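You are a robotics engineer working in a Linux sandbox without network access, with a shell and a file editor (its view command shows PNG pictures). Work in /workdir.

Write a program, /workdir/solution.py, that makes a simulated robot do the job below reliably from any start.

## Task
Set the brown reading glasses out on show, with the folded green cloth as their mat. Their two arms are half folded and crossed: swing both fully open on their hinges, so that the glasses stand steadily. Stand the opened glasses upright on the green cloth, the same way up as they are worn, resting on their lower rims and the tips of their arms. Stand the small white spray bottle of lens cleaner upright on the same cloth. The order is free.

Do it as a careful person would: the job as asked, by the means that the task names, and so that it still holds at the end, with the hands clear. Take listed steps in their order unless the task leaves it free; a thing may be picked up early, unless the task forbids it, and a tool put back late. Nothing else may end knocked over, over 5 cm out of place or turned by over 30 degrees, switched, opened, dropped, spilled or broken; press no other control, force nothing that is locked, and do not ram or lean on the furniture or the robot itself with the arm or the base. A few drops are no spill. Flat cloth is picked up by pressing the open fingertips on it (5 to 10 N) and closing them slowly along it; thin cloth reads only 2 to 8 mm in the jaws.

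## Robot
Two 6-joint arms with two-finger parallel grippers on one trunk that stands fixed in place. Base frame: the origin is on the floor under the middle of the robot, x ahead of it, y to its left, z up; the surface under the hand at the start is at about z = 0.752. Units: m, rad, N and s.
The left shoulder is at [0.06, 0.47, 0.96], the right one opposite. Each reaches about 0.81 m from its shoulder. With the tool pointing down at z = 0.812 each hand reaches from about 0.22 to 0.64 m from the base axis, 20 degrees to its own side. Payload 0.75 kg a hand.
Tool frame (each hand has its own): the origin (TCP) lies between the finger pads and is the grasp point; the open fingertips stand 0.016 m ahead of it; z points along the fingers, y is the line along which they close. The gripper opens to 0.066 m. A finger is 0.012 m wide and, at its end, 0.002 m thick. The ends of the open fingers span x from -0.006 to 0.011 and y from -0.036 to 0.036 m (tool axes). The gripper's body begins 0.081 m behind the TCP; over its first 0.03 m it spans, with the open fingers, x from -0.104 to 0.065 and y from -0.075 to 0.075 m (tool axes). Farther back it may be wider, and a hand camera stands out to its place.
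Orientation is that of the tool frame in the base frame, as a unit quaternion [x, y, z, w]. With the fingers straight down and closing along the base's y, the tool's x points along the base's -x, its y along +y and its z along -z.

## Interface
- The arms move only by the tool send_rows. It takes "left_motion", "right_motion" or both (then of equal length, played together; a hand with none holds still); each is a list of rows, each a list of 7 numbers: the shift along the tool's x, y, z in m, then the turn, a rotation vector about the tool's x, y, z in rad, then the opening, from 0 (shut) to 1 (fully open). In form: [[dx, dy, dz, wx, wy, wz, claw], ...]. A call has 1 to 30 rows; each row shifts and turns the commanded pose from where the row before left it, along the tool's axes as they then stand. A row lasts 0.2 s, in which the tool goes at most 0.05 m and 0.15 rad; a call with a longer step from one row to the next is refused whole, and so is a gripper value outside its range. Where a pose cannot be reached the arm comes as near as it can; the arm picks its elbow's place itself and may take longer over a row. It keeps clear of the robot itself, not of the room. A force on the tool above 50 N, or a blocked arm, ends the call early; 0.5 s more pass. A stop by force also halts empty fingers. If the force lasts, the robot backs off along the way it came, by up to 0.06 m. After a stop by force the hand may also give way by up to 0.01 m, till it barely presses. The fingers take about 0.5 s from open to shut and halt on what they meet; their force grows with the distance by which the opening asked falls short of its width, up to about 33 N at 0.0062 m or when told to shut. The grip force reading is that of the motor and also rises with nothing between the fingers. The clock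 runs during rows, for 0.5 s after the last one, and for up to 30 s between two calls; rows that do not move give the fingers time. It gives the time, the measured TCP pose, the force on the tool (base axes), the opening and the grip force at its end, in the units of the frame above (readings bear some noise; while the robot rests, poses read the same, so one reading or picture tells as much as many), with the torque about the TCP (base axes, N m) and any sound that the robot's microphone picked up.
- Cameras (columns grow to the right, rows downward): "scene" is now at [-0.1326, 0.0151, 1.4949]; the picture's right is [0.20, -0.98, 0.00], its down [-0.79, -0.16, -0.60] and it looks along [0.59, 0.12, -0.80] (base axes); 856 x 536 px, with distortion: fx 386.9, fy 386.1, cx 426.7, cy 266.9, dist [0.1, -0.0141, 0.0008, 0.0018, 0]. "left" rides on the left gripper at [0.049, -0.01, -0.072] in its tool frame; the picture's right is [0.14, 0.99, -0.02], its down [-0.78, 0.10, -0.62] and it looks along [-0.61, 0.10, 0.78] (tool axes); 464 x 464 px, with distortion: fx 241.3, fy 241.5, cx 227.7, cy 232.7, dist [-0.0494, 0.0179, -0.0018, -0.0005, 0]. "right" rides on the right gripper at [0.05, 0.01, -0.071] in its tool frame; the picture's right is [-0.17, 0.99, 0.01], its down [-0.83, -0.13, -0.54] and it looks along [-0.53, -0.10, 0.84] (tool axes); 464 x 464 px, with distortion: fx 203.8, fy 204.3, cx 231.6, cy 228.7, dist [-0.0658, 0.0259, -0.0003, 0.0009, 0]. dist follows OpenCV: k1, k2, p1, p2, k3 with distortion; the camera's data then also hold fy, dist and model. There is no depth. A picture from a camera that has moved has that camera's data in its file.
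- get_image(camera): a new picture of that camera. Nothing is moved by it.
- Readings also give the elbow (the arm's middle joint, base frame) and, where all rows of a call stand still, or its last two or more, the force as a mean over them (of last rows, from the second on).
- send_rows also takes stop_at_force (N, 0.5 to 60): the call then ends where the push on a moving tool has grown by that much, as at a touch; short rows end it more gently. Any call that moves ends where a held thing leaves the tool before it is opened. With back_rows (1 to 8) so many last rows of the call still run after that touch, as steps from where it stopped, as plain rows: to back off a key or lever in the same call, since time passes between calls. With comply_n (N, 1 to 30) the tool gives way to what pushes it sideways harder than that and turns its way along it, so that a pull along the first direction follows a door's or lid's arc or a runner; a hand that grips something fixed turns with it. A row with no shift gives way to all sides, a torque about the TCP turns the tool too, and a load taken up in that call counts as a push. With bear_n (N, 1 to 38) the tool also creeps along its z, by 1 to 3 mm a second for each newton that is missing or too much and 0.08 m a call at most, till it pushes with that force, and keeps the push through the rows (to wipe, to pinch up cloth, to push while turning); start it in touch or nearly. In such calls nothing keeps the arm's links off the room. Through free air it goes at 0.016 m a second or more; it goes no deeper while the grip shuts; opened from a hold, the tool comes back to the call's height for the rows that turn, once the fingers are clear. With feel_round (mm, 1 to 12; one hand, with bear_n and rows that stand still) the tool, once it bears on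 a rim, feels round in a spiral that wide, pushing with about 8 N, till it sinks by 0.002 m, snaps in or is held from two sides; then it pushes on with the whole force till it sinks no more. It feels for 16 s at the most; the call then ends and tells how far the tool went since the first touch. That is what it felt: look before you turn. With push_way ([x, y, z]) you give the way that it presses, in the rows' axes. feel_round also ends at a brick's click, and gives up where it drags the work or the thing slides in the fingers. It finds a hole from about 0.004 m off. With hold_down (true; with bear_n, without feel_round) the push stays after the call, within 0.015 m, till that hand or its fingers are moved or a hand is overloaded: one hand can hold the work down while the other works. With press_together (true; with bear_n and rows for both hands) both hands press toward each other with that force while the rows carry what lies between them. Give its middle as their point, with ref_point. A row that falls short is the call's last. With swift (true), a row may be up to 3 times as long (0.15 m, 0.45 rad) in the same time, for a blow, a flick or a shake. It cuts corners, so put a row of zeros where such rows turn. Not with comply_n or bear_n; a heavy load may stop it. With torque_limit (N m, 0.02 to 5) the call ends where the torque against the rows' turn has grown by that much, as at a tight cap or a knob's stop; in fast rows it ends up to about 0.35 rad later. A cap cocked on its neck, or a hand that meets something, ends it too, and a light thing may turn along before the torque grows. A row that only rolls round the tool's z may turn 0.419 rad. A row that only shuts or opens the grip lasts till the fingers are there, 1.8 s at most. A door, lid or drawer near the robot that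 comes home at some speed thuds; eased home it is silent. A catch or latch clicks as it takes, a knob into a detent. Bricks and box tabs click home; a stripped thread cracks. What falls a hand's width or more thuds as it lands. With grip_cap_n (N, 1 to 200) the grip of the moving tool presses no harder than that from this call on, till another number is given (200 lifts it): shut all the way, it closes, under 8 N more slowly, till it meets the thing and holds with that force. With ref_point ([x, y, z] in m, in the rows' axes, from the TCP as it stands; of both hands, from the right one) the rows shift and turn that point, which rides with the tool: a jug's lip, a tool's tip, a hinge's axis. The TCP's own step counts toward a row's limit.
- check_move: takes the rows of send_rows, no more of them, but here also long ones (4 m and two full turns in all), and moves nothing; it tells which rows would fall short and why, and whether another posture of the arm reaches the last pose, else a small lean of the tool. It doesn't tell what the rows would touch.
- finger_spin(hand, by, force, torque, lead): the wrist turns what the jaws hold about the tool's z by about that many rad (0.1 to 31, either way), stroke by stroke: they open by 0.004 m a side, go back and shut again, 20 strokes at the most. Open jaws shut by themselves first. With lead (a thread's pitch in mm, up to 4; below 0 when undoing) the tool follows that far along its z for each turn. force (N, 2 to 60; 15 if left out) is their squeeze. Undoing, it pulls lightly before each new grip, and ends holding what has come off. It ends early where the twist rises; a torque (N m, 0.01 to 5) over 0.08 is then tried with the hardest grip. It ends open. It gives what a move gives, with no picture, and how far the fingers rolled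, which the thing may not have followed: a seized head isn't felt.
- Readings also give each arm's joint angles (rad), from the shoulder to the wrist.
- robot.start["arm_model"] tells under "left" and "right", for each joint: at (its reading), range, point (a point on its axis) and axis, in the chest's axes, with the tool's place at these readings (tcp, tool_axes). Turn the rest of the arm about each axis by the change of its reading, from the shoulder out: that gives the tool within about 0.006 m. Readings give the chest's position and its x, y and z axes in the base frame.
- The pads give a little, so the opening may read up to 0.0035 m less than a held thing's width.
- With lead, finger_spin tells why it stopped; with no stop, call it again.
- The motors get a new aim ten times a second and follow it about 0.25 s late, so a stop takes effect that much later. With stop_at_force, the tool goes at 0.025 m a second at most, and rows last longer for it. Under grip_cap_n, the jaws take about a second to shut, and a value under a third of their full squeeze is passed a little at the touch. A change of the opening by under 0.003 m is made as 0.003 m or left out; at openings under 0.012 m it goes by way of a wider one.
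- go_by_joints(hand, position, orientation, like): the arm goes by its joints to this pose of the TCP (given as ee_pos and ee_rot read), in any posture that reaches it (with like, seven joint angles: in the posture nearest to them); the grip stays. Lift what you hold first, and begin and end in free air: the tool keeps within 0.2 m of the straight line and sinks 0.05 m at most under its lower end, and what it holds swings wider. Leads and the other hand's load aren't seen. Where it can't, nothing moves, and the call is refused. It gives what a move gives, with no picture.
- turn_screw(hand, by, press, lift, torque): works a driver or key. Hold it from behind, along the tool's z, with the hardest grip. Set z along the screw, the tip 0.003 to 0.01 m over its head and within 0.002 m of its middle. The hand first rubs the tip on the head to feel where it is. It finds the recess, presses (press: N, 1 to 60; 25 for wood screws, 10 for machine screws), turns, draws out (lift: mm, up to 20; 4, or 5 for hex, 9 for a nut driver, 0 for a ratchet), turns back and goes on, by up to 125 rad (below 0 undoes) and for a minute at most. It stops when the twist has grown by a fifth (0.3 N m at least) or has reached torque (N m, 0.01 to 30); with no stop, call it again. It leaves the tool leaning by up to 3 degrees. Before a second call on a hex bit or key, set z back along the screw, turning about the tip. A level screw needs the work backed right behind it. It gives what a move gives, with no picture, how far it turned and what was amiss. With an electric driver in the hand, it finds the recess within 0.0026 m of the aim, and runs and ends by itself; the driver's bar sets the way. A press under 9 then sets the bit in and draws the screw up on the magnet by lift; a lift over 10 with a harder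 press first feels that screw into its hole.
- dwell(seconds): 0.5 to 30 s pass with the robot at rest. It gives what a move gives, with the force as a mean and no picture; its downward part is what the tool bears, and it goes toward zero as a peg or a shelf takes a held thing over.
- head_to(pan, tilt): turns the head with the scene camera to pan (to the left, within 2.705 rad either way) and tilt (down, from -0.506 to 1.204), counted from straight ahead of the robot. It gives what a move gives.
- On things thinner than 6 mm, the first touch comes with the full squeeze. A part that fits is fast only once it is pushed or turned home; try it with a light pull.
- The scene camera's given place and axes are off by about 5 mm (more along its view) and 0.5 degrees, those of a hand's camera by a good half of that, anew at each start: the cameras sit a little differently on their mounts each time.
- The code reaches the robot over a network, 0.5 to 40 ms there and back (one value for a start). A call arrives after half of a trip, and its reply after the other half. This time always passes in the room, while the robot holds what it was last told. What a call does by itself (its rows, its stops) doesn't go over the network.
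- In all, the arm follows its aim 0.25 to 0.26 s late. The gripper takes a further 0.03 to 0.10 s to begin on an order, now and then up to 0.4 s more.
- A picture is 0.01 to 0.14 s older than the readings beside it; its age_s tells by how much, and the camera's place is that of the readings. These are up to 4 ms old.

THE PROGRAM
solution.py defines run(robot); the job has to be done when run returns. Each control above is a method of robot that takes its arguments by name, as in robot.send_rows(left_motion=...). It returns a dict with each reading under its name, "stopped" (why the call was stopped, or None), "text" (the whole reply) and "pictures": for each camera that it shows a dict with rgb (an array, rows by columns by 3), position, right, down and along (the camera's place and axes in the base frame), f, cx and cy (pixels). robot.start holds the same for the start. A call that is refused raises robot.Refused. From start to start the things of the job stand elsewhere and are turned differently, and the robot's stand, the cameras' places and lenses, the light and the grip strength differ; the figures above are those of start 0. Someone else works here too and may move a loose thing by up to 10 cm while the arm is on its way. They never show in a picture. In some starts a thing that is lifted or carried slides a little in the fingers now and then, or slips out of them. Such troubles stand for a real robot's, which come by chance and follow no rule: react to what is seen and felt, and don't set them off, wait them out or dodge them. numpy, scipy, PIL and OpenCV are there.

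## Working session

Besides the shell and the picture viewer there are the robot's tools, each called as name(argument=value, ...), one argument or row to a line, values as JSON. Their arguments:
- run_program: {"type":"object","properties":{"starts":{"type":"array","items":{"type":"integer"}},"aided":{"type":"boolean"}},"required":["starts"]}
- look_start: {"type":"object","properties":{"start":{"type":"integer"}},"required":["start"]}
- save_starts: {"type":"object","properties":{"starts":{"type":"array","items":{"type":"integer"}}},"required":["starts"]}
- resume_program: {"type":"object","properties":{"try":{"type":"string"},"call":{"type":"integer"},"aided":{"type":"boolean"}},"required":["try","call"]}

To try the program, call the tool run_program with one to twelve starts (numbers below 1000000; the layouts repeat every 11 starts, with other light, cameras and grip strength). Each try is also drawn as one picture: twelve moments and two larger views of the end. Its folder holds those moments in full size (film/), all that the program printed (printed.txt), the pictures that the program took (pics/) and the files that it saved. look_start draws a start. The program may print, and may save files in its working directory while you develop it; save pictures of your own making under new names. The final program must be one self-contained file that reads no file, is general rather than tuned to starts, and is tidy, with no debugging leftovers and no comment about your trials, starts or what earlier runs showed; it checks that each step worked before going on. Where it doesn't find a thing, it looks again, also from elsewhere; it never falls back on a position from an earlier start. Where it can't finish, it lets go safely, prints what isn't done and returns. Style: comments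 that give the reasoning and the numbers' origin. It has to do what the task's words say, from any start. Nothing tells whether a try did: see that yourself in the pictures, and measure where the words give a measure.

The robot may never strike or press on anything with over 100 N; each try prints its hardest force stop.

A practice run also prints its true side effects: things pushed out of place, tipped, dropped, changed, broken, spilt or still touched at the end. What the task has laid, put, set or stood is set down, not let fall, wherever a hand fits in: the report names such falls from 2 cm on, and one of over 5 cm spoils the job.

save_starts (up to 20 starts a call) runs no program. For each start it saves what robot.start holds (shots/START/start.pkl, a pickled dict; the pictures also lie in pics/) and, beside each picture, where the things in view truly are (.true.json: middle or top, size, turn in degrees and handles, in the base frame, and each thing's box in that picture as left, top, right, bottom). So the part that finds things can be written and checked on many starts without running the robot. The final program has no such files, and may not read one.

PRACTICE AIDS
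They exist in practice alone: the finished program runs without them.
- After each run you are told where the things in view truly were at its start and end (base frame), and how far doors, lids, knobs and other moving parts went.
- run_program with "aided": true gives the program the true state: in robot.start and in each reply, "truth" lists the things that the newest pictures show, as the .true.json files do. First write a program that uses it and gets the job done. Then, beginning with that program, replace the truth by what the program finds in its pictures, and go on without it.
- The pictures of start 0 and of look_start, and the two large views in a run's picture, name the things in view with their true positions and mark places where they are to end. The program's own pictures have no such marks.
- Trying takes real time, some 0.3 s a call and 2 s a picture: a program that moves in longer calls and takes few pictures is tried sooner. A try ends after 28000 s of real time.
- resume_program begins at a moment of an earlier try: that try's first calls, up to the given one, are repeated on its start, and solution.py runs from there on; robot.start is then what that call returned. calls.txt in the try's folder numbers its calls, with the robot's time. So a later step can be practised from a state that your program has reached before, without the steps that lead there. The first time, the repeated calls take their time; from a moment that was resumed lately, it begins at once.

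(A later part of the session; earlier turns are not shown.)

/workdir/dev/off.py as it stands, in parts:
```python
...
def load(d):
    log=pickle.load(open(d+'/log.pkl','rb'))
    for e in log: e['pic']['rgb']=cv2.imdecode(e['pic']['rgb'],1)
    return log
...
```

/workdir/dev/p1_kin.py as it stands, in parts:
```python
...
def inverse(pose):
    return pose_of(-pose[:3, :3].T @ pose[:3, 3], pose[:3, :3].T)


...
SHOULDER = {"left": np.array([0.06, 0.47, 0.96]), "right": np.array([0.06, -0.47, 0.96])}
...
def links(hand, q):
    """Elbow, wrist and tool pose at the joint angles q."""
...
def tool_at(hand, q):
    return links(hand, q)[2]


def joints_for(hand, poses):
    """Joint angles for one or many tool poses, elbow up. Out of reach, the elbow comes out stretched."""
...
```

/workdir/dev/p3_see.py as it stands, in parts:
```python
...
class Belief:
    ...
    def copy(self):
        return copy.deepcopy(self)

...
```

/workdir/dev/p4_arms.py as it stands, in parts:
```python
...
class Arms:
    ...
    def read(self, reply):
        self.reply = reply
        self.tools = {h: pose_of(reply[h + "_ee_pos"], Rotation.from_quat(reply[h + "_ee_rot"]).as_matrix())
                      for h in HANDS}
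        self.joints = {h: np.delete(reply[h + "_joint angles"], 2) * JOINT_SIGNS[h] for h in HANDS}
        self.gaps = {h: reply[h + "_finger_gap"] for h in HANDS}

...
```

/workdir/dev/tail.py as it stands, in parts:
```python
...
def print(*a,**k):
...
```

```bash
cd /workdir && cat > dev/t39.py <<'E'
import pickle,sys,numpy as np
exec(open('dev/p1_kin.py').read())
np.set_printoptions(precision=1,suppress=True,linewidth=200)
rows=pickle.load(open('/tmp/rows.pkl','rb'))
def resid(share):
    out=[]
    for d,h,n,R0,q0,c,r,mv in rows:
        qc=q0.copy()
        if share is not None:
            qc[3]=0; qc[5]=qc[0]; e=q0[1]+q0[2]+q0[4]-np.pi
            qc[[1,2,4]]-=share(e)
        W=tool_at(h,qc)@inverse(R0)
        out.append(joints_for(h,W@tool_at(h,c))-r)
    return np.array(out)
mv=np.array([r[-1] for r in rows]); q=np.array([r[-2] for r in rows]); z=np.array([tool_at(r[1],r[-2])[2,3] for r in rows])
for name,sh in (('none',None),('third',lambda e:e*np.array([.33,.33,.33])),('sh',lambda e:np.array([e-.008,.005,.003])),('sh2',lambda e:np.array([e-.012,.009,.003])),('sh3',lambda e:np.array([e-.005,.004,.001]))):
    R=resid(sh)*1e3; print(name)
    for j in range(6):
        o=[]
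        for sg in (1,-1):
            m=(mv[:,j]*sg>.05)&(z>.83); v=R[m,j]; o.append(f'{np.median(v):6.1f} ±{(np.percentile(v,84)-np.percentile(v,16))/2:4.1f} [{np.percentile(v,2):5.1f} {np.percentile(v,98):5.1f}] n{m.sum()}')
        print(' ',j,*o)
E
python3 dev/t39.py
```

```text
none
  0    1.6 ±10.1 [-32.0   8.6] n343   -2.8 ± 4.4 [-25.7  18.4] n342
  1   11.2 ± 7.4 [-11.4  26.3] n378  -20.8 ±10.1 [-44.2  16.1] n491
  2    6.0 ± 6.2 [ -7.0  19.5] n407   -9.5 ± 6.7 [-26.6   8.0] n370
  3    5.2 ±14.2 [-22.2  42.8] n356   -1.2 ±12.7 [-22.4  29.1] n350
  4    3.7 ± 4.5 [ -7.7  12.9] n391   -6.1 ± 5.2 [-17.5   8.5] n419
  5    1.7 ±10.0 [-26.1  21.4] n477   -2.3 ± 9.2 [-24.3  17.1] n466
third
  0    1.1 ± 6.8 [-17.0   8.5] n343   -2.5 ± 4.4 [-21.9  12.6] n342
  1    9.8 ± 6.8 [ -8.0  27.3] n378  -23.5 ± 8.0 [-43.7   9.5] n491
  2    2.2 ± 5.7 [-12.5  15.6] n407  -16.7 ± 8.4 [-41.6   1.8] n370
  3    5.9 ± 9.1 [-11.1  33.4] n356   -1.2 ± 9.2 [-23.7  19.5] n350
  4    1.2 ± 5.8 [-10.4  11.7] n391   -7.5 ± 5.1 [-17.9   5.0] n419
  5    1.8 ± 8.7 [-20.1  21.1] n477   -4.1 ± 7.4 [-21.8  13.2] n466
sh
  0    1.0 ± 6.2 [-15.1   8.3] n343   -2.7 ± 4.4 [-23.9  11.4] n342
  1    8.0 ± 6.6 [ -7.7  24.2] n378  -24.8 ± 9.1 [-45.4   9.5] n491
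  2    2.3 ± 5.0 [-11.0  12.6] n407  -16.5 ± 7.1 [-35.0  -1.8] n370
  3    5.7 ± 8.5 [-11.0  34.1] n356   -1.3 ± 8.4 [-21.3  19.9] n350
  4    1.7 ± 5.2 [ -8.2  12.5] n391   -6.7 ± 4.8 [-16.9   5.6] n419
  5    1.5 ± 8.6 [-20.2  20.5] n477   -3.7 ± 7.1 [-22.5  13.3] n466
sh2
  0    0.6 ± 7.6 [-17.8   8.5] n343   -2.2 ± 5.3 [-27.0  14.0] n342
  1   11.8 ± 6.5 [ -7.7  28.5] n378  -22.0 ± 8.7 [-41.7  12.3] n491
  2   -0.4 ± 6.9 [-16.5  13.9] n407  -20.5 ± 9.1 [-48.3  -1.4] n370
  3    5.4 ± 8.8 [-12.0  34.9] n356   -1.2 ± 8.7 [-22.3  20.5] n350
  4    1.1 ± 6.3 [-10.6  13.2] n391   -6.7 ± 5.3 [-18.8   7.1] n419
  5    1.0 ± 9.8 [-24.4  19.6] n477   -3.9 ± 8.1 [-25.2  15.4] n466
sh3
  0    1.5 ± 5.2 [-12.3   9.2] n343   -2.9 ± 3.8 [-22.3   9.5] n342
  1    4.2 ± 6.1 [ -9.5  20.6] n378  -28.1 ±10.2 [-47.3   8.6] n491
  2    3.2 ± 4.4 [ -7.8  12.4] n407  -14.2 ± 5.6 [-31.4   1.3] n370
  3    5.2 ± 7.9 [-11.1  32.9] n356   -1.3 ± 8.0 [-19.6  18.3] n350
  4    3.5 ± 4.2 [ -5.6  12.2] n391   -5.1 ± 4.4 [-14.4   6.3] n419
  5    1.8 ± 7.9 [-17.6  19.5] n477   -3.1 ± 6.5 [-20.4  12.7] n466
```

```bash
cd /workdir && cat > dev/t40.py <<'E'
import pickle,sys,numpy as np
from scipy.optimize import least_squares
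exec(open('dev/p1_kin.py').read())
np.set_printoptions(precision=1,suppress=True,linewidth=200)
rows=pickle.load(open('/tmp/rows.pkl','rb'))
keys=sorted({r[:2] for r in rows})[-26:]
for k in keys:
    S=[r for r in rows if r[:2]==k and tool_at(r[1],r[-2])[2,3]>.83][:40]
    if len(S)<8: continue
    h=k[1]; R0,q0=S[0][3:5]; C=np.array([tool_at(h,r[5]) for r in S]); Q=np.array([r[6] for r in S]); M=np.array([r[7] for r in S])
    w=abs(M)>.04
    ext=np.array([np.hypot(*(links(h,q)[1]-SHOULDER[h])[:2]) for q in Q])-.4
    def f(p):
        W=tool_at(h,q0+p[:6])@inverse(R0)
        e=joints_for(h,W@C)-Q-np.sign(M)*p[6:12]; e[:,[1,2,4]]-=p[12:15]; e[:,1]-=p[15]*ext
        return (e*w).ravel()*1e3
    s=least_squares(f,np.zeros(16),loss='soft_l1',f_scale=2,x_scale=1e-3); p=s.x*1e3
    print(k[0][5:],h[0],'init',p[:6],'db',p[6:12],'sag',p[12:],'rms',np.sqrt((f(s.x).reshape(-1,6)**2).sum(0)/w.sum(0)))
E
python3 dev/t40.py
```

```text
039_start219 l init [ -2.9 -17.5  -2.5   0.4  -0.5  -3. ] db [ 2.5 10.6  5.   1.6  2.5  4.9] sag [-16.   -2.8  -0.   -0.1] rms [4.7 7.3 3.7 3.7 3.5 5.4]
039_start219 r init [  1.  -14.9 -10.8   0.4   1.5   1.6] db [ 3.1 25.6  8.6  3.8  5.4  3.7] sag [ -18.3   -5.1    0.9 -116.5] rms [1.7 1.4 2.8 3.1 2.3 5.7]
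039_start223 l init [ -0.9 -13.6  -8.4   1.5   0.7  -0.5] db [ 2.6 14.9  7.5  2.1  2.4  1.2] sag [-15.5  -8.1  -0.6 -37.1] rms [1.9 8.1 3.1 2.6 3.4 5.2]
039_start223 r init [  3.2 -19.3  -5.    4.2   0.5   2. ] db [ 3.  21.7  7.1  4.9  5.2  2.5] sag [ -20.6  -10.2    1.2 -110.1] rms [2.  3.8 3.4 4.3 3.2 4.6]
040_start400 l init [ -1.9 -16.3   4.8   2.9  -5.3   0. ] db [ 2.8 19.   6.1  4.3  3.2  2.7] sag [-16.9  -2.5  -4.6 -58. ] rms [1.8 4.1 5.4 4.6 3.5 4.7]
040_start400 r init [  0.7 -12.9 -10.8  -0.2   4.5   3.3] db [ 2.9 24.8  8.3  3.1  2.3  2.5] sag [-20.4  -4.1  -0.9 -99.6] rms [ 1.8 13.9  7.5  4.5  3.9  3.5]
040_start401 l init [ -0.1 -14.5  -4.8   0.9  -1.   -0.5] db [ 1.4 20.   6.9  2.4  3.1  3.5] sag [ -18.    -5.6   -1.1 -101.6] rms [ 2.4 10.7 12.6  4.3  5.3  5. ]
040_start401 r init [  1.3 -22.4   1.8  -1.1  -2.2  -1.3] db [ 2.8 22.8  7.3  2.6  4.9  0.5] sag [-21.2  -3.3  -0.2 -99.2] rms [3.  3.7 7.1 4.7 3.7 6.5]
040_start402 l init [ 0.4 -5.  -5.2 -1.3  0.8 -1.1] db [ 2.9 20.   8.4  2.5  4.6  2.8] sag [-14.7  -6.   -2.4 -85.4] rms [4.3 9.9 6.9 4.5 4.1 6.3]
040_start402 r init [ -1.3 -25.6   1.5   5.8  -0.4   4.3] db [ 2.8 22.7 12.6  4.2  4.8  2. ] sag [-19.   -9.2   5.  -86.5] rms [ 2.9  7.4 12.5  8.6  7.   8.9]
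040_start404 l init [  2.3 -15.6 -30.9   0.9  18.    2.4] db [ 3.  13.4 11.2  4.9  2.9  1.7] sag [-20.2 -20.6   8.9 -74.5] rms [1.8 6.5 2.6 2.8 3.3 2. ]
040_start404 r init [  2.3 -11.7  -0.8  -0.9   0.4   1.7] db [ 4.5 15.5  8.6  1.4  3.1  1. ] sag [-21.1  -4.    0.5 -70.3] rms [3.8 6.  3.2 4.6 3.9 5.6]
040_start407 l init [ -1.5 -18.6  -9.5   4.5   7.1   1.5] db [ 4.7 15.7  5.5  5.1  2.9  1.7] sag [-19.8  -8.2   2.  -49.4] rms [3.4 3.3 4.4 5.5 3.4 6. ]
040_start407 r init [ 1.3 -7.2 -9.  -0.7 -0.3  1.3] db [ 3.  13.6  7.9  4.6  4.9  3.2] sag [ -8.6  -8.7  -1.5 -54.1] rms [4.8 5.4 6.2 6.  5.4 6.1]
040_start408 l init [  1.3 -15.2  -2.4  -2.6  -0.7   3.7] db [ 1.1 10.5  8.1  2.5  2.6  3.6] sag [-12.2  -5.   -0.2 -27.4] rms [ 4.7 11.4  3.4  5.8  3.3  6.4]
040_start408 r init [  1.3 -13.   -5.5  -4.4  -1.7   0.1] db [ 3.1 17.6  6.6  3.8  4.6  2.6] sag [-18.2  -6.2  -2.6 -62.2] rms [1.7 8.9 2.9 4.1 3.9 4.1]
045_start404 r init [  1.6 -15.7  -6.7   1.4   4.    2.4] db [ 4.3 17.9 11.5  2.8  4.4  4.1] sag [-22.8  -6.2   2.  -58.1] rms [1.4 2.  2.4 4.4 2.7 4. ]
045_start410 l init [  0.2 -20.1   1.1  -0.   -2.4  -1.6] db [ 3.1 23.   7.8  0.7  3.2  2.7] sag [-18.3  -2.3  -0.1 -78.3] rms [2.2 7.2 4.2 3.7 3.2 5. ]
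045_start410 r init [-1.5 -9.9  9.6 -1.1 -6.6 -2. ] db [ 2.3 20.2  9.2  0.3  6.9  1. ] sag [-15.2   5.   -7.1 -76.5] rms [2.4 4.2 3.4 1.8 2.6 4.5]
045_start426 l init [ -1.8 -25.5  -0.6   4.4  -1.7  -0.2] db [ 2.6 20.1  6.9  2.3  4.5  5.4] sag [-16.9  -9.    1.2 -76.9] rms [2.4 9.4 5.9 2.6 4.9 5.4]
045_start426 r init [  0.8  -6.8 -14.8   3.3   1.9  -1.4] db [ 2.3 18.2  9.6  2.9  5.4  3.6] sag [-17.4 -11.5   2.1 -91. ] rms [2.2 3.  3.5 5.1 4.  5.1]
045_start459 r init [ -0.3 -10.7  -3.5  -0.8   0.9  -0.9] db [2.7 5.  8.8 4.5 5.8 1.1] sag [-14.1  -6.1  -0.1 118.7] rms [2.3 2.9 4.1 3.2 4.1 4.3]
```

```bash
cd /workdir && sed -n 1,380p dev/p3_see.py
```

```text
# ---------------------------------------------------------------- pictures

SEARCH_STEP = 0.011  # about four pixels of the scene camera
FINEST_WIRE = 1.4  # pixels
BINS = 8  # line directions told apart in the evidence maps


def blur(image, sigma):
    return cv2.GaussianBlur(image, (0, 0), sigma)


def slid(image, du, dv):
    """The image as read at an offset of (du, dv) pixels."""
    return cv2.warpAffine(image, np.float32([[1, 0, du], [0, 1, dv]]), image.shape[1::-1],
                          flags=cv2.INTER_LINEAR | cv2.WARP_INVERSE_MAP, borderMode=cv2.BORDER_REPLICATE)


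def flanks(image, distance):
    """For each line direction: the image read on either side of the line."""
    for angle in np.arange(BINS) * np.pi / BINS:
        du, dv = -np.sin(angle) * distance, np.cos(angle) * distance
        yield slid(image, du, dv), slid(image, -du, -dv)


def squashed(maps, half):
    """Keep what is line-like, not spot-like, and scale it to 0..1 (0.5 at `half`)."""
    maps = np.maximum(np.array(maps), 0)
    maps = np.maximum(maps - 0.5 * np.roll(maps, BINS // 2, axis=0), 0)
    return maps / (maps + np.float32(half))


class View:
    """An undistorted picture, with the state of the arms when it was taken."""

    def __init__(self, camera, picture, joints, tools, gaps):
        self.camera, self.joints, self.tools, self.gaps = camera, joints, tools, gaps
        self.focal = np.array([picture["f"], picture.get("fy", picture["f"])])
        self.middle = np.array([picture["cx"], picture["cy"]])
        matrix = np.array([[self.focal[0], 0, self.middle[0]], [0, self.focal[1], self.middle[1]], [0, 0, 1]])
        rgb = np.ascontiguousarray(picture["rgb"])
        self.height, self.width = rgb.shape[:2]
        u, v = cv2.initUndistortRectifyMap(matrix, np.array(picture.get("dist", np.zeros(5)), float), None,
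                                           matrix, (self.width, self.height), cv2.CV_32FC1)
        self.rgb = cv2.remap(rgb, u, v, cv2.INTER_CUBIC, borderMode=cv2.BORDER_REPLICATE)
        # In logarithms, brightness and colour cast drop out of differences; 12 tames the grain in the dark.
        self.log = np.log(self.rgb.astype(np.float32) + 12)
        red, green, blue = blur(self.log, 0.6).transpose(2, 0, 1)
        self.green = green - np.maximum(red, blue)
        self.white = (red + green) / 2  # the desk mat is bluish, so blue is left out
        self.bright = np.percentile(self.white, 95)
        axes = np.column_stack([picture["right"], picture["down"], picture["along"]])
        self.given = pose_of(picture["position"], Rotation.from_matrix(axes).as_matrix())
        self.clear = ((u > 2) & (v > 2) & (u < self.width - 3) & (v < self.height - 3)).astype(np.uint8)
        self.clear[[0, -1]] = self.clear[:, [0, -1]] = 0
        if camera in HANDS:
            self.mount = inverse(tools[camera]) @ self.given
            for corners in finger_corners(gaps[camera]):
                self.blank(apply(inverse(self.mount), corners))

    def pixels(self, points):
        """Pixels of points given in the camera's axes."""
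        return points[..., :2] / np.maximum(points[..., 2:], 0.005) * self.focal + self.middle

    def cells(self, pixels):
        """Row and column indices; what is outside the picture falls on its blank border."""
        return (np.clip(pixels[..., 1] + 0.5, 0, self.height - 1).astype(int),
                np.clip(pixels[..., 0] + 0.5, 0, self.width - 1).astype(int))

    def shows(self, points):
        """Whether points, given in the camera's axes, fall on the clear part of the picture."""
        return self.clear[self.cells(self.pixels(points))] > 0

    def clear_sight(self):
        """The line of sight, in tool axes, that is farthest from the fingers and the picture's edge."""
        rows, columns = np.indices(self.clear.shape)
        rays = unit(np.dstack([(np.dstack([columns, rows]) - self.middle) / self.focal, np.ones(rows.shape)]))
        rays = rays @ self.mount[:3, :3].T
        coarse = rays[::8, ::8].reshape(-1, 3)
        room, _ = cKDTree(rays[self.clear == 0][::5]).query(coarse)
        return coarse[np.argmax(room + 0.5 * coarse[:, 2])]  # rather along the fingers than across them

    def on_level(self, eye, pixels, height):
        """Where the rays of these pixels meet a level plane."""
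        rays = np.column_stack([(pixels - self.middle) / self.focal, np.ones(len(pixels))]) @ eye[:3, :3].T
        return eye[:3, 3] + rays * ((height - eye[2, 3]) / np.minimum(rays[:, 2:], -1e-3))

    def blank(self, points):
        cv2.fillConvexPoly(self.clear, cv2.convexHull(self.pixels(points).round().astype(np.int32)), 0)

    def mask_robot(self, eye, true_joints):
        """Blank out what the robot's plate hides, and any arm that does not carry this camera."""
        for hand in set(HANDS) - {self.camera}:
            elbow, _, tool = links(hand, true_joints[hand])
            for corners in finger_corners(self.gaps[hand]):
                self.blank(apply(inverse(eye) @ tool, corners))
            balls = np.vstack([arm_balls(hand, tool, self.gaps[hand])[FINGER_BALLS:],
                               np.linspace([*SHOULDER[hand], 0.025], [*elbow, 0.025], 10)])
            for *centre, radius in moved_balls(inverse(eye), balls):
                if centre[2] > radius:
                    cv2.circle(self.clear, tuple(int(c) for c in self.pixels(np.array(centre))),
                               int(radius / centre[2] * self.focal[0]), 0, -1)
        if eye[2, 3] > PLATE_HIGH[2]:
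            points = self.on_level(eye, np.indices((self.width, self.height)).T.reshape(-1, 2), PLATE_HIGH[2])
            hidden = np.maximum(PLATE_LOW - points, points - PLATE_HIGH).max(axis=1) < 0.005
            self.clear[hidden.reshape(self.clear.shape)] = 0

    def mat_edge(self, eye, height):
        """The long straight edge at this height where dark wood gives way to the light desk mat.

        Gives its contrast, and a pose on the floor under it whose x axis points into the desk."""
        ways, distances = np.arange(-130, 131, 1.5) * DEG, np.arange(0.2, 1.1, 0.01)
        grid = grid_of(distances, np.arange(-0.7, 0.71, 0.02), [height]).reshape(len(distances), -1, 3)
        cells = self.cells(self.pixels(np.array([apply(inverse(eye), grid @ rot_z(way).T) for way in ways])))
        white, clear = self.white[cells], self.clear[cells]
        steps = ((white[:, 2:] - white[:, :-2]) * clear[:, 2:] * clear[:, :-2]).mean(axis=2)
        way, distance = np.unravel_index(steps.argmax(), steps.shape)
        return steps.max(), pose_of(rot=rot_z(ways[way])) @ pose_of([distances[distance + 1], 0, 0])


# ---------------------------------------------------------------- the things' shapes
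# A thing's state is x, y, z of its foot, yaw, pitch, roll, size, and for the glasses the
# two fold angles. Outlines are in the thing's own axes and were triangulated from hand
# camera pictures. Each gives points, their tangents and the number of their part.

POSE, SIZE, FOLDS = slice(6), 6, slice(7, None)
ANY_FOLD = 40 * DEG  # half the hinges' range


def strokes(*curves):
    """Join polylines, each given with its part's number, into one outline."""
    return (np.vstack([c for c, _ in curves]), np.vstack([unit(np.gradient(c, axis=0)) for c, _ in curves]),
            np.concatenate([np.full(len(c), part) for c, part in curves]))


def state_pose(state):
    return pose_of(state[:3], rot_z(state[3]) @ rot_y(state[4]) @ rot_x(state[5]))


def pose_state(pose, near):
    """Place and angles of a pose, each angle within half a turn of those of the state `near`."""
    m = pose[:3, :3]
    angles = np.array([np.arctan2(m[1, 0], m[0, 0]), -np.arcsin(np.clip(m[2, 0], -1, 1)),
                       np.arctan2(m[2, 1], m[2, 2])])
    return np.r_[pose[:3, 3], near[3:6] + wrap(angles - near[3:6])]


class Shape:
    """SIZES and YAWS set the grid of a search; EXTRA is the usual size (and folds) of the thing.

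    FEET are the discs (x, y, z, radius) on which it is to stand in the end. `balls` cover a thing that
    can be gripped, and `pinched` gives points that come to lie midway between the pads in some hold."""
    WIRE = 0.0  # the breadth of the outline itself
    PLAIN = 0.35  # the mean evidence that a true outline has at the least

    def likeness(self, view, eye, state):
        """How well (0..1) the colours within the outline suit the thing."""
        return 1.0

    def shortlist(self, view, eye, states, slack):
        """Those of many states, each good to `slack` pixels, that are worth a closer look."""
        return states

    @staticmethod
    def colours(view, eye, state, points, image):
        """The image's values at those of the thing's points that are in sight."""
        cells = view.cells(view.pixels(apply(inverse(eye) @ state_pose(state), points * state[6])))
        seen = view.clear[cells] > 0
        return image[cells][seen] if seen.any() else 0 * image[cells]

    def outline_from(self, eye, state):
        return self.outline(apply(inverse(state_pose(state)), eye[:3, 3]) / state[6])

    def mishaps(self, state):
        """Other states in which a knock or a fall may leave the thing."""
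        return []

    def bent(self, states, points, parts):
        return points[None]

    def placed(self, states, points, parts):
        """Outline points in the base frame, for each of many states."""
        turns = Rotation.from_euler("ZYX", states[:, 3:6]).as_matrix() * states[:, 6, None, None]
        return self.bent(states, points, parts) @ turns.transpose(0, 2, 1) + states[:, None, :3]


class Glasses(Shape):
    """The unit is the distance of the hinges; x runs to the left hinge, y back along the arms.

    Parts: 0 the front, 1 the left arm, 2 the right arm. A fold of 0 is fully open."""
    name = "glasses"
    HINGE = np.array([0.5, -0.3, 0.231])
    BRIDGE = np.array([0.0, -0.378, 0.235])
    MIDDLE = np.array([0.0, 0.1, 0.15])
    FEET = np.array([[0.27, -0.365, 0, 0], [-0.27, -0.365, 0, 0], [0.472, 0.69, 0, 0], [-0.472, 0.69, 0, 0]])
    SIDES = {1: 1, 2: -1}
    WIRE = 0.003
    SIZES, YAWS = (0.121, 0.131, 0.141), 36
    EXTRA, EXTRA_SIGMA = [0.131, 38 * DEG, 38 * DEG], [0.012, 5 * DEG, 5 * DEG]
    # Along an arm from its hinge: length, inward curve and drop.
    ARM = np.array([[0, -0.002, 0.003], [0.42, -0.001, 0.024], [0.65, 0.004, 0.037], [0.73, 0.008, 0.047],
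                    [0.8, 0.013, 0.07], [0.86, 0.019, 0.106], [0.92, 0.024, 0.151], [0.99, 0.029, 0.211]])

    def arm_points(self, part, lengths):
        """Points of an open arm at these lengths from its hinge."""
        inward, drop = (np.interp(lengths, self.ARM[:, 0], self.ARM[:, k]) for k in (1, 2))
        return (self.HINGE + np.column_stack([-inward, lengths, -drop])) * [self.SIDES[part], 1, 1]

    def outline(self, eye=None):
        t = np.linspace(0, 2 * np.pi, 28, endpoint=False)
        r = 1 - 0.021 * np.sin(2 * t) - 0.005 * np.cos(3 * t) + 0.043 * np.sin(3 * t) - 0.011 * np.cos(4 * t)
        x, z = 0.199 * r * np.cos(t), 0.157 * r * np.sin(t)
        rim = np.column_stack([0.272 + x, -0.363 + 0.092 * x + 0.024 * z, 0.165 + z])
        u = np.linspace(-1, 1, 4)
        bridge = np.column_stack([0.05 * u, -0.387 + 0.006 * u * u, 0.236 - 0.013 * u * u])
        lengths = np.linspace(0.04, 0.98, 30)
        return strokes((rim, 0), (rim * [-1, 1, 1], 0), (bridge, 0),
                       (self.arm_points(1, lengths), 1), (self.arm_points(2, lengths), 2))

    def wire(self, state, *parts):
        """Points (as balls without girth, in m) along these parts, as they are folded in this state."""
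        points, _, owners = self.outline()
        points = self.bent(state[None], points, owners)[0, np.isin(owners, parts)]
        return np.column_stack([points * state[6], np.zeros(len(points))])

    def balls(self, state):
        return self.wire(state, 0, 1, 2)[::4] + [0, 0, 0, 0.005]

    def handle(self, state, part):
        """The points of a part that come to lie midway between the pads when it is gripped at the first of them."""
        if part == 0:
            return (self.BRIDGE + [[0, 0, 0], [0.1, 0, 0], [-0.1, 0, 0], [0, 0, -0.12]]) * state[6]
        return self.wire(state, part)[[12, 9, 15], :3]  # on the straight stretch, short of where the arms cross

    def part_at(self, state, hold):
        return np.argmin([np.linalg.norm(self.handle(state, part)[0] - hold[:3, 3]) for part in range(3)])

    def pinched(self, state, hold):
        return self.handle(state, self.part_at(state, hold))[1:]

    def mishaps(self, state):
        return [np.r_[state[:7], folds] for folds in itertools.product(np.array([5, 35, 65]) * DEG, repeat=2)]

    def likeness(self, view, eye, state):
        """Folded flat, the outline would fit any bundle of stripes."""
        return float(state[FOLDS].max() < 88 * DEG and state[FOLDS].sum() < 150 * DEG)

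    def bent(self, states, points, parts):
        side = np.array([0, 1, -1])[parts]
        folds = np.maximum(states[:, FOLDS], -4 * DEG)  # the hinges stop at 0; the rest allows for errors
        angle = np.column_stack([np.zeros(len(states)), folds * [1, -1]])
        cos, sin = np.cos(angle)[:, parts], np.sin(angle)[:, parts]
        x, y = points[:, 0] - side * self.HINGE[0], points[:, 1] - self.HINGE[1]
        return np.stack([cos * x - sin * y + side * self.HINGE[0], sin * x + cos * y + self.HINGE[1],
                         np.broadcast_to(points[:, 2], cos.shape)], axis=-1)

    def evidence(self, view, width):
        """Thin lines that are browner than both their sides."""
        log = blur(view.log, 0.55 + 0.17 * width)

        def ridges(image):
            return np.array([image - (a + b) / 2 - 0.35 * abs(a - b) for a, b in flanks(image, 1.3 + width)])

        if view.camera == "scene":  # from afar the wire shows little colour, so its darkness has to count
            return squashed(ridges(log[..., 0] - 1.15 * log[..., 1]), 0.08)
        # Being darker than mat and cloth, or lighter than the wood, mainly backs up the colour.
        # It earns a little by itself on the light mat, where a sheen can leave the thin arms grey.
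        brown, light = np.maximum(ridges(log @ np.float32([1, -0.6, -0.4])), 0), log.mean(axis=2)
        most = 3 * brown + np.float32(0.08) * (blur(view.white, 5) > view.bright - 0.5)
        return squashed(brown + np.clip(np.maximum(ridges(light), ridges(-light)), 0, most), 0.2)


class Bottle(Shape):
    """Round about z, in m at size 1. Parts: 0 and 1 the two sides, 2 the ends."""
    name = "bottle"
    # Height and radius up the body and shoulder, the pump's collar and the cap.
    PROFILES = ([(0.004, 0.016), (0.056, 0.016), (0.062, 0.0148), (0.067, 0.012)],
                [(0.074, 0.0117), (0.084, 0.0117)], [(0.09, 0.0092), (0.108, 0.0088)])
    RADIUS, HEIGHT = 0.016, 0.11
    MIDDLE, FEET = UP * 0.05, np.array([[0, 0, 0, RADIUS]])
    GRASP, PUMP = UP * 0.045, UP * 0.08  # the grasp is above the centre of mass
    PLAIN = 0.54  # stripes on the desk mat and bottles of other makes earn up to 0.5
    SIZES, YAWS, EXTRA, EXTRA_SIGMA = (1.0,), 1, [1.0], [0.03]

    def balls(self, state):
        return np.array([[0, 0, z, r] for z, r in ((0.014, 0.018), (0.035, 0.018), (0.056, 0.018),
                                                   (0.08, 0.014), (0.101, 0.012))]) * state[6]

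    def pinched(self, state, hold):
        return np.outer([0, 0.09 * state[6]], UP)

    def mishaps(self, state):
        return [state + [0, 0, self.RADIUS * state[6], yaw, 0, np.pi / 2, 0] for yaw in np.arange(0, 360, 15) * DEG]

    def outline(self, eye):
        toward = heading(eye)
        curves = []
        for part, side in enumerate((1, -1)):
            for profile in map(np.array, self.PROFILES):
                z = np.linspace(profile[0, 0], profile[-1, 0], int(np.ptp(profile[:, 0]) / 0.003) + 1)
                r = np.interp(z, *profile.T)
                # The angle round the axis at which the line of sight grazes the surface.
                graze = (r + np.gradient(r, z) * (eye[2] - z)) / np.hypot(eye[0], eye[1])
                keep = abs(graze) < 0.7
                angle = toward + side * np.arccos(np.clip(graze, -1, 1))
                if keep.sum() > 1:
                    curves.append((np.column_stack([r * np.cos(angle), r * np.sin(angle), z])[keep], part))
        for z, r, facing, count in ((0.0012, 0.0152, eye[2] < 0, 10), (0.1095, 0.0084, eye[2] > self.HEIGHT, 7)):
            angle = toward + np.pi * facing + np.linspace(-1.2, 1.2, count)
            curves.append((np.column_stack([r * np.cos(angle), r * np.sin(angle), np.full(count, z)]), 2))
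        return strokes(*curves)

    def shortlist(self, view, eye, states, slack):
        """The cap is light even in shadow, and lighter than its surroundings."""
        glint = np.minimum(view.white - view.bright + 0.35, view.white - blur(view.white, 6 * slack) - 0.2)
        glint = cv2.dilate(glint, np.ones((2 * slack + 1,) * 2, np.uint8))
        cells = view.cells(view.pixels(apply(inverse(eye), self.placed(states, UP[None] * self.HEIGHT, None)[:, 0])))
        return states[(glint[cells] > 0) | (view.clear[cells] == 0)]

    def likeness(self, view, eye, state):
        """Light, smooth inside, rather lighter than both its sides, and lightest on top, where the lamps shine on it."""
        toward = heading(apply(inverse(state_pose(state)), eye[:3, 3]))
        across = np.array([-np.sin(toward), np.cos(toward), 0])
        heights = np.r_[np.linspace(0.008, 0.056, 10), 0.078, 0.094, 0.1, 0.105]
        radii = np.interp(heights, *np.vstack(self.PROFILES).T)

        def whiteness(offsets):
            return self.colours(view, eye, state, np.outer(heights, UP) + np.outer(offsets, across), view.white)

        inside = np.concatenate([whiteness(share * radii) for share in (-0.45, 0, 0.45)])
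        level = np.median(inside)
        stands_out = min(np.clip((level - whiteness(side * (radii + 0.006))) / 0.15, -1, 1).mean() for side in (1, -1))
        top = self.colours(view, eye, state, grid_of((-0.004, 0, 0.004), (-0.004, 0, 0.004), [0.109]), view.white).max()
        telling = 0 < top < np.log(255) and abs(state[5]) < 1  # in sight, not burnt out, and facing up
        return (np.clip(2 - (view.bright - level) / 0.4, 0, 1) * np.clip(1.5 - np.abs(inside - level).mean() / 0.25, 0, 1)
                * (0.75 + 0.25 * stands_out) * (np.clip((top - level) / 0.2, 0, 1) if telling else 0.8))

    def evidence(self, view, width):
        """Edges of brightness or tint: in shadow the bottle is no lighter than the desk mat."""
        light = blur(view.log.mean(axis=2), 0.8)
        tint = blur(view.log[..., 2] - view.log[..., :2].mean(axis=2), 1.2)
        return squashed([np.hypot(a - b, 1.5 * (c - d))
                         for (a, b), (c, d) in zip(flanks(light, 1.0), flanks(tint, 1.3))], 0.06)


class Cloth(Shape):
    """In m at size 1, with y along its longer side. All of its outline is part 0."""
    name = "cloth"
    CORNERS = np.array([[-79, 82, 8], [75.5, 82.5, 11], [80, -61, 12], [60, -85, 7], [-79.5, -72, 10],
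                        [-79, 78, 1], [74, 76, 1], [75, -66, 1], [-79, -66, 1]]) / 1000
    TOP_LAYER = np.array([[-78, 80], [75, 81], [78, -62], [-78, -69]]) / 1000  # the lower layers stick out
    TOP, MIDDLE = 0.0135, UP * 0.01
    SIZES, YAWS, EXTRA, EXTRA_SIGMA = (0.85, 1.0, 1.15), 24, [1.0], [0.1]

    def outline(self, eye):
        shadow = (self.CORNERS[:, :2] - eye[:2]) / (eye[2] - self.CORNERS[:, 2:])
        hull = self.CORNERS[cv2.convexHull(shadow.astype(np.float32), returnPoints=False).ravel()]
        return strokes(*[(a + (b - a) * np.linspace(0.06, 0.94, 20)[:, None], 0)
                         for a, b in zip(hull, np.roll(hull, 1, axis=0)) if np.linalg.norm(b - a) > 0.06])

    def likeness(self, view, eye, state):
        inside = np.mgrid[-0.06:0.061:0.02, -0.06:0.061:0.02, 0.01:0.011].reshape(3, -1).T
        return float(np.median(self.colours(view, eye, state, inside, view.green)) > 0.15)

    def evidence(self, view, width):
        rgb = blur(view.rgb.astype(np.float32), 0.8)
        green = np.clip((rgb[..., 1] - np.maximum(rgb[..., 0], rgb[..., 2])), -5, None)
        return squashed([abs(a - b) for a, b in flanks(green, 1.5)], 8)


GLASSES, BOTTLE, CLOTH = Glasses(), Bottle(), Cloth()


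# ---------------------------------------------------------------- fitting a shape to a picture

class Fit:
    """A state that explains a picture, and how well it does."""

    def __init__(self, shape, state, free, information, surprise, parts, seen, strength):
        self.shape, self.state, self.free, self.information = shape, state, free, information
```

```bash
cd /workdir && sed -n 380,721p dev/p3_see.py
```

```text
        self.shape, self.state, self.free, self.information = shape, state, free, information
        self.parts, self.seen, self.strength = parts, seen, strength
        self.likeness = 1.0
        self.jumped = []  # the folds that were found far from where they were expected
        self.surprise = surprise  # standard deviations from what was expected

    def share_seen(self, part=None):
        return self.seen.mean() if part is None else self.seen[self.parts == part].mean()

    def support(self, part=None):
        """Mean evidence (0..1) on the visible outline."""
        chosen = self.seen if part is None else self.seen & (self.parts == part)
        return self.strength[chosen].sum() / (chosen.sum() + 2)

    def lacking(self):
        """Which of the two arms or sides are in sight, yet not to be found where the outline has them."""
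        return [part for part in (1, 2)
                if self.seen[self.parts == part].sum() > 15 and self.support(part) < 0.57 * self.shape.PLAIN]

    def is_plain(self, share):
        """Whether this share of the outline is in sight and has evidence."""
        return self.share_seen() > share and self.support() > self.shape.PLAIN and not self.lacking()

    def is_absent(self):
        """Whether the picture lacks a thing that it ought to show. That much can be told even between the fingers."""
        return self.share_seen() > 0.1 and self.support() < 0.77 * self.shape.PLAIN

    def merit(self):
        """For ranking rivals: how much of the whole outline has clear evidence."""
        return self.likeness * np.where(self.seen, np.minimum(self.strength / 0.55, 1), 0.4).mean()


class Matcher:
    """Lays the outline of one shape on one picture, as seen from the camera pose `eye`."""

    def __init__(self, shape, view, eye, points):
        """`points` are about where the outline will lie; they tell which breadths of wire to expect."""
        self.shape, self.view, self.eye = shape, view, eye
        points = apply(inverse(eye), points)
        octaves = self.octaves(points[view.shows(points)])
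        self.finest, self.broadest = np.percentile(octaves, [10, 95]).round().astype(int) if len(octaves) else (0, 0)
        self.maps = np.array([shape.evidence(view, FINEST_WIRE * 2 ** octave) * view.clear
                              for octave in range(self.finest, self.broadest + 1)])
        self.softened = {}
        self.random = np.random.default_rng(0)

    def octaves(self, points):
        """How often the finest breadth has to be doubled to match a wire at these points in the camera's axes."""
        breadth = self.shape.WIRE * self.view.focal[0] / np.maximum(points[..., 2], 0.02)
        return np.log2(np.maximum(breadth / FINEST_WIRE, 1))

    def soft(self, level):
        """Evidence spread by `level` pixels, less its surroundings so that clutter earns nothing."""
        if level not in self.softened:
            disc = cv2.getStructuringElement(cv2.MORPH_ELLIPSE, (2 * int(0.6 * level) + 1,) * 2)
            spread = [np.array([blur(cv2.dilate(m * m, disc), 0.6 * level) for m in maps]) for maps in self.maps]
            self.softened[level] = np.array([maps - 0.7 * blur(maps.mean(axis=0), 2 + level)
                                             for maps in spread]) * self.view.clear
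        return self.softened[level]

    def outline(self, state, every=1):
        return tuple(a[::every] for a in self.shape.outline_from(self.eye, state))

    def drawn(self, states, outline):
        """For each of many states: the outline's pixels, its directions, and which evidence maps apply there."""
        points, tangents, parts = outline
        both = self.shape.placed(states, np.vstack([points, points + 1e-3 * tangents]), np.tile(parts, 2))
        points, ahead = np.split(apply(inverse(self.eye), both), 2, axis=1)
        pixels = self.view.pixels(points)
        directions = self.view.pixels(ahead) - pixels
        bins = np.rint(np.arctan2(directions[..., 1], directions[..., 0]) * BINS / np.pi).astype(int) % BINS
        octaves = np.clip(np.rint(self.octaves(points)), self.finest, self.broadest).astype(int)
        return pixels, directions, octaves - self.finest, bins

    def scores(self, states, outline, level):
        scores = []
        for batch in np.array_split(states, len(states) // 3000 + 1):
            pixels, _, octaves, bins = self.drawn(batch, outline)
            scores.append(self.soft(level)[(octaves, bins, *self.view.cells(pixels))].mean(axis=1))
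        return np.concatenate(scores)

    def slopes(self, state, outline):
        """The outline's derivatives by the state, in grains: pixels, or more where a wire looks broad."""
        pixels, _, octaves, _ = self.drawn(state + 1e-5 * np.eye(len(state) + 1, len(state), -1), outline)
        grains = np.maximum(1, FINEST_WIRE * 2 ** (self.finest + octaves[0]) / 4.5)
        return (pixels[1:] - pixels[0]).transpose(1, 2, 0) / 1e-5 / grains[:, None, None], grains

    def climb(self, mean, cov, crowd):
        """The best state within the expected scatter: keep the best guesses and scatter them ever less."""
        outline = self.outline(mean, every=2)
        in_sight = self.view.clear[self.view.cells(self.drawn(mean[None], outline)[0][0])] > 0
        slopes = self.slopes(mean, outline)[0][in_sight]
        metric = np.einsum("pik,pil->kl", slopes, slopes) / (len(slopes) + 1)
        scatter = np.sqrt(np.trace(metric @ cov))  # in pixels
        states = mean + self.draw(1.5 * cov, crowd)
        states[0] = mean
        for level in [n for n in (8, 5, 5, 3, 3, 2, 2, 1) if n <= max(3, scatter / 2)]:
            best = states[np.argsort(-self.scores(states, outline, level))[:crowd // 80]]
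            step = np.linalg.inv(np.linalg.inv(cov) * 4 + metric * 8 / level ** 2)
            states = np.vstack([best, np.repeat(best, 20, axis=0) + self.draw(step, 20 * len(best))])
        return best[0]

    def draw(self, cov, count):
        return self.random.standard_normal((count, len(cov))) @ np.linalg.cholesky(cov).T

    def peaks(self, state, outline, grains, reach):
        """At each point of the outline: its pixel and normal, and the offset and strength of the best evidence."""
        pixels, directions, octaves, bins = (a[0] for a in self.drawn(state[None], outline))
        normals = unit(directions)[:, ::-1] * [-1, 1]
        steps = np.arange(-reach, reach + 0.01, 0.25)
        grid = (pixels[:, None] + (normals * grains[:, None])[:, None] * steps[:, None]).astype(np.float32)
        profiles = np.array([[cv2.remap(m, grid, None, cv2.INTER_CUBIC) for m in maps] for maps in self.maps])
        profiles = profiles[octaves, bins, np.arange(len(pixels))]
        best = (profiles * np.exp(-0.2 * (steps / reach) ** 4)).argmax(axis=1)
        inner = (best > 0) & (best < len(steps) - 1)
        return pixels, normals, steps[best], np.maximum(profiles[np.arange(len(best)), best], 0) * inner

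    def refine(self, state, mean, cov):
        """Robust least squares on the distances across the outline, held by the expectation."""
        prior = np.linalg.inv(cov)
        clear = cv2.erode(self.view.clear, np.ones((5, 5), np.uint8))
        for reach in (4, 3, 3, 2.5, 2.5, 2.5):
            outline = self.outline(state)
            slopes, grains = self.slopes(state, outline)
            pixels, normals, offsets, strength = self.peaks(state, outline, grains, reach)
            seen = clear[self.view.cells(pixels)] > 0
            near = 1 / (1 + (offsets / (0.4 * reach)) ** 2)
            # Neighbouring points err together, so each counts as if it were only good to 1.3 pixels.
            weights = seen * near * np.minimum(strength / 0.6, 1) ** 2 / 1.3 ** 2
            across = np.einsum("pi,pik->pk", normals, slopes)
            information = across.T @ (weights[:, None] * across)
            free = information @ state + across.T @ (weights * offsets)
            state = np.linalg.solve(information + prior, free + prior @ mean)
        surprise = np.sqrt((state - mean) @ prior @ (state - mean))
        strength *= np.exp(-(offsets / 1.5) ** 4)
        return Fit(self.shape, state, free, information, surprise, outline[2], seen, strength)

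    def fit(self, mean, cov, crowd=2500, spreads=(0.02, 0.2, 1)):
        """The best of the fits begun near the expectation and far from it; a far one has to be clearly better."""
        fits = [self.refine(self.climb(mean, cov * spread, crowd), mean, cov) for spread in spreads]
        fit = max(fits, key=lambda fit: fit.merit() - 0.006 * fit.surprise ** 2)
        if self.shape is GLASSES and fit.support(0) > 0.33 and fit.lacking():
            fit = self.with_swung_arms(fit, mean, cov.copy())
        fit.likeness = self.shape.likeness(self.view, self.eye, fit.state)
        return fit

    def with_swung_arms(self, fit, mean, cov):
        """Where the glasses' front is found without an arm, seek that arm at every fold."""
        state, folds = fit.state, [SIZE + part for part in fit.lacking()]
        for fold in folds:
            states = np.tile(state, (86, 1))
            states[:, fold] = np.arange(86) * DEG
            state = states[self.scores(states, self.outline(state), 1).argmax()]
        cov[folds, folds] += ANY_FOLD ** 2
        swung = self.refine(state, mean, cov)
        swung.jumped = folds
        return swung if swung.merit() > fit.merit() + 0.05 and not swung.lacking() else fit

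    def search(self, places, like, sizes, yaws, sigma, count):
        """Try the state `like` at all these places, sizes and yaws, and fit the best `count` of them."""
        places = places[self.view.shows(apply(inverse(self.eye), places))]
        if len(places) == 0:
            return []
        states = np.tile(like, (len(places), len(sizes), yaws, 1))
        states[..., :3] = places[:, None, None]
        # Yaws count from the way to the camera, so that one outline serves for a round thing.
        states[..., 3] += heading((self.eye[:3, 3] - places).T)[:, None, None] + np.arange(yaws) * 2 * np.pi / yaws
        states[..., 6] = np.array(sizes)[:, None]
        outline = self.outline(states[len(states) // 2, 0, 0])
        states = states.reshape(-1, len(like))
        pixels_per_m = self.view.focal[0] / np.linalg.norm(places.mean(axis=0) - self.eye[:3, 3])
        level = int(np.clip(round(0.7 * SEARCH_STEP * pixels_per_m), 2, 8))
        states = self.shape.shortlist(self.view, self.eye, states, level)
        if len(states) == 0:
            return []
        for every, keep in ((max(len(outline[0]) // 13, 1), 800 * count), (2, 60 * count)):
            if len(states) > keep:
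                states = states[np.argsort(-self.scores(states, [a[::every] for a in outline], level))[:keep]]
        states = states[np.argsort(-self.scores(states, outline, level))]
        fits = []
        while len(states) and len(fits) < count:
            if self.shape.likeness(self.view, self.eye, states[0]) > 0.4:
                fits.append(self.fit(states[0], np.diag(np.square(sigma)), 800, [1]))
                states = states[(np.linalg.norm(states[:, :2] - states[0, :2], axis=1) > 0.02)
                                | (abs(wrap(states[:, 3] - states[0, 3])) > 0.3)]
            else:
                states = states[1:]
        return fits


# ---------------------------------------------------------------- what the robot believes

class Belief:
    """One Kalman filter over the things, the desk's height and the robot's own errors.

    The joints' true angles differ from their readings by offsets and by sag, and the cameras
    sit a little off their given places. Every outline that is fitted tells about all of these,
    so the arms calibrate themselves as they look. A held thing is kept relative to its hand."""

    def __init__(self, joints=None):
        self.x, self.cov, self.at = np.zeros(0), np.zeros((0, 0)), {}
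        self.holder = {}
        self.reset("desk", [0.75], [0.05])  # about 0.752, give or take 8 percent
        self.reset("view", np.zeros(6), np.ones(6))
        self.reset("scene camera", np.zeros(6), [0.004, 0.004, 0.008] + [0.45 * DEG] * 3)
        for hand in HANDS:
            self.reset(hand, np.zeros(9), np.array([1.2, 1.5, 2, 3, 3, 3, 0.7, 0.7, 0.7]) * DEG)
            self.reset(hand + " camera", np.zeros(6), [0.002, 0.002, 0.003] + [0.3 * DEG] * 3)
        for hand, q in (joints or {}).items():
            # The fingertips lie degrees but only millimetres from their reading: the offsets largely cancel.
            self.learn_zero(lambda x: (tool_at(hand, self.true_joints(hand, q, x)) - tool_at(hand, q))[:3, 3],
                            [0.005] * 3)

    def __getitem__(self, name):
        return self.x[self.at[name]].copy()

    def __contains__(self, name):
        return name in self.at

    def copy(self):
        return copy.deepcopy(self)

    def restore(self, earlier):
        vars(self).update(vars(earlier.copy()))

    def sigma(self, name):
        return np.sqrt(np.diag(self.cov)[self.at[name]])

    def reset(self, name, mean, sigma, which=slice(None)):
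        """Start (some of) a block's numbers afresh."""
        if name not in self.at:
            self.at[name] = np.arange(len(self.x), len(self.x) + len(mean))
            self.x, self.cov = np.r_[self.x, mean], block_diag(self.cov, np.eye(len(mean)))
        index = self.at[name][which]
        self.cov[index, :] = self.cov[:, index] = 0
        self.x[index], self.cov[index, index] = mean, np.square(sigma)

    def loosen(self, name, sigma, which=POSE):
        """Allow for an unknown change of some of a block's numbers."""
        index = self.at[name][which]
        self.cov[index, index] += np.square(sigma)

    def slip(self, name, sigma):
        """Allow for a held thing having slid along the tool's axes and turned about them."""
        index, undo, state = self.at[name][:6], self.holder[name][1], self[name]
        _, slopes = self.linear(lambda six: pose_state(inverse(undo) @ nudge(six) @ undo @ state_pose(state), state),
                                np.zeros(6))
        self.cov[np.ix_(index, index)] += slopes @ np.diag(np.square(sigma)) @ slopes.T

    def linear(self, function, x):
        """Value and derivatives of a function of the filter's numbers."""
        value = np.atleast_1d(function(x))
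        return value, np.column_stack([(function(x + step) - value) / 1e-6 for step in 1e-6 * np.eye(len(x))])

    def learn(self, function, information, free):
        """Take in a measurement of function(x), given as information matrix and vector."""
        x = self.x
        for _ in range(3):
            value, slopes = self.linear(function, x)
            spread = self.cov @ slopes.T
            gain = spread @ np.linalg.inv(np.eye(len(value)) + information @ slopes @ spread)
            x = self.x + gain @ (free - information @ (value + slopes @ (self.x - x)))
        cov = self.cov - gain @ information @ spread.T
        self.x, self.cov = x, (cov + cov.T) / 2

    def learn_zero(self, function, sigma):
        self.learn(function, np.diag(1 / np.square(sigma)), np.zeros(len(sigma)))

    def true_joints(self, hand, q, x=None):
        errors = (self.x if x is None else x)[self.at[hand]]
        # Sag grows with the level lever of what hangs beyond shoulder, elbow and wrist.
        upper, fore = np.sin(q[1] + ELBOW_CRANK), np.sin(q[1] + q[2])
        tool = np.sin(q[1] + q[2]) * np.cos(q[4]) + np.cos(q[1] + q[2]) * np.sin(q[4]) * np.cos(q[3])
        sag = errors[6:] * [upper - 0.7, fore - 1 + tool / 3, tool]
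        return q + errors[:6] + [0, sag[0], sag[1], 0, sag[2], 0]

    def correction(self, hand, q, x=None):
        """What turns a pose that is read at the joint angles q into the true one."""
        return tool_at(hand, self.true_joints(hand, q, x)) @ inverse(tool_at(hand, q))

    def eye(self, view, x=None):
        """The true pose of a picture's camera."""
        x = self.x if x is None else x
        eye = view.given @ nudge(x[self.at[view.camera + " camera"]] + x[self.at["view"]])
        return self.correction(view.camera, view.joints[view.camera], x) @ eye if view.camera in HANDS else eye

    def pose(self, name, arms, x=None):
        """A thing's pose, with the arms as they stand in `arms` (a view or the robot)."""
        pose = state_pose((self.x if x is None else x)[self.at[name]])
        if name in self.holder:
            hand, undo = self.holder[name]
            pose = self.correction(hand, arms.joints[hand], x) @ arms.tools[hand] @ undo @ pose
        return pose

    def hand_over(self, name, arms, hand):
        """From now on the thing rides with this hand, or (None) stays where it is."""
        index, pose = self.at[name][:6], self.pose(name, arms)
        near = pose_state(pose, self[name])
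        undo = None if hand is None else inverse(arms.tools[hand])

        def rewritten(x):
            pose = self.pose(name, arms, x)
            if hand is not None:
                pose = inverse(self.correction(hand, arms.joints[hand], x)) @ pose
            x = x.copy()
            x[index] = pose_state(pose, near)
            return x

        self.x, slopes = self.linear(rewritten, self.x)
        self.cov = slopes @ self.cov @ slopes.T
        self.holder.pop(name, None)
        if hand is not None:
            self.holder[name] = hand, undo

    def begin(self, view):
        """Open a new picture. Play in the joints puts each one a little off the calibration."""
        shift, turn = (0.001, 0.3 * DEG) if view.camera in HANDS else (0.0003, 0.03 * DEG)
        self.reset("view", np.zeros(6), [shift] * 3 + [turn] * 3)
        view.mask_robot(self.eye(view), {hand: self.true_joints(hand, view.joints[hand]) for hand in HANDS})

    def apparent(self, name, view):
        """The function that gives a thing's state as it seems from where the camera is now believed to be."""
        eye = self.eye(view)
        near = pose_state(self.pose(name, view), self[name])
        return lambda x: np.r_[pose_state(eye @ inverse(self.eye(view, x)) @ self.pose(name, view, x), near),
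                               x[self.at[name][6:]]]

    def expect(self, name, view):
        mean, slopes = self.linear(self.apparent(name, view), self.x)
        return mean, slopes @ self.cov @ slopes.T + 1e-10 * np.eye(len(mean))

    def match(self, shape, view):
        """Fit a thing near where it is expected."""
        mean, cov = self.expect(shape.name, view)
        eye = self.eye(view)
        points, _, parts = shape.outline_from(eye, mean)
        return Matcher(shape, view, eye, shape.placed(mean[None], points, parts)[0]).fit(mean, cov)

    def accept(self, shape, view, fit):
        self.loosen(shape.name, ANY_FOLD, fit.jumped)
        self.learn(self.apparent(shape.name, view), fit.information, fit.free)
```

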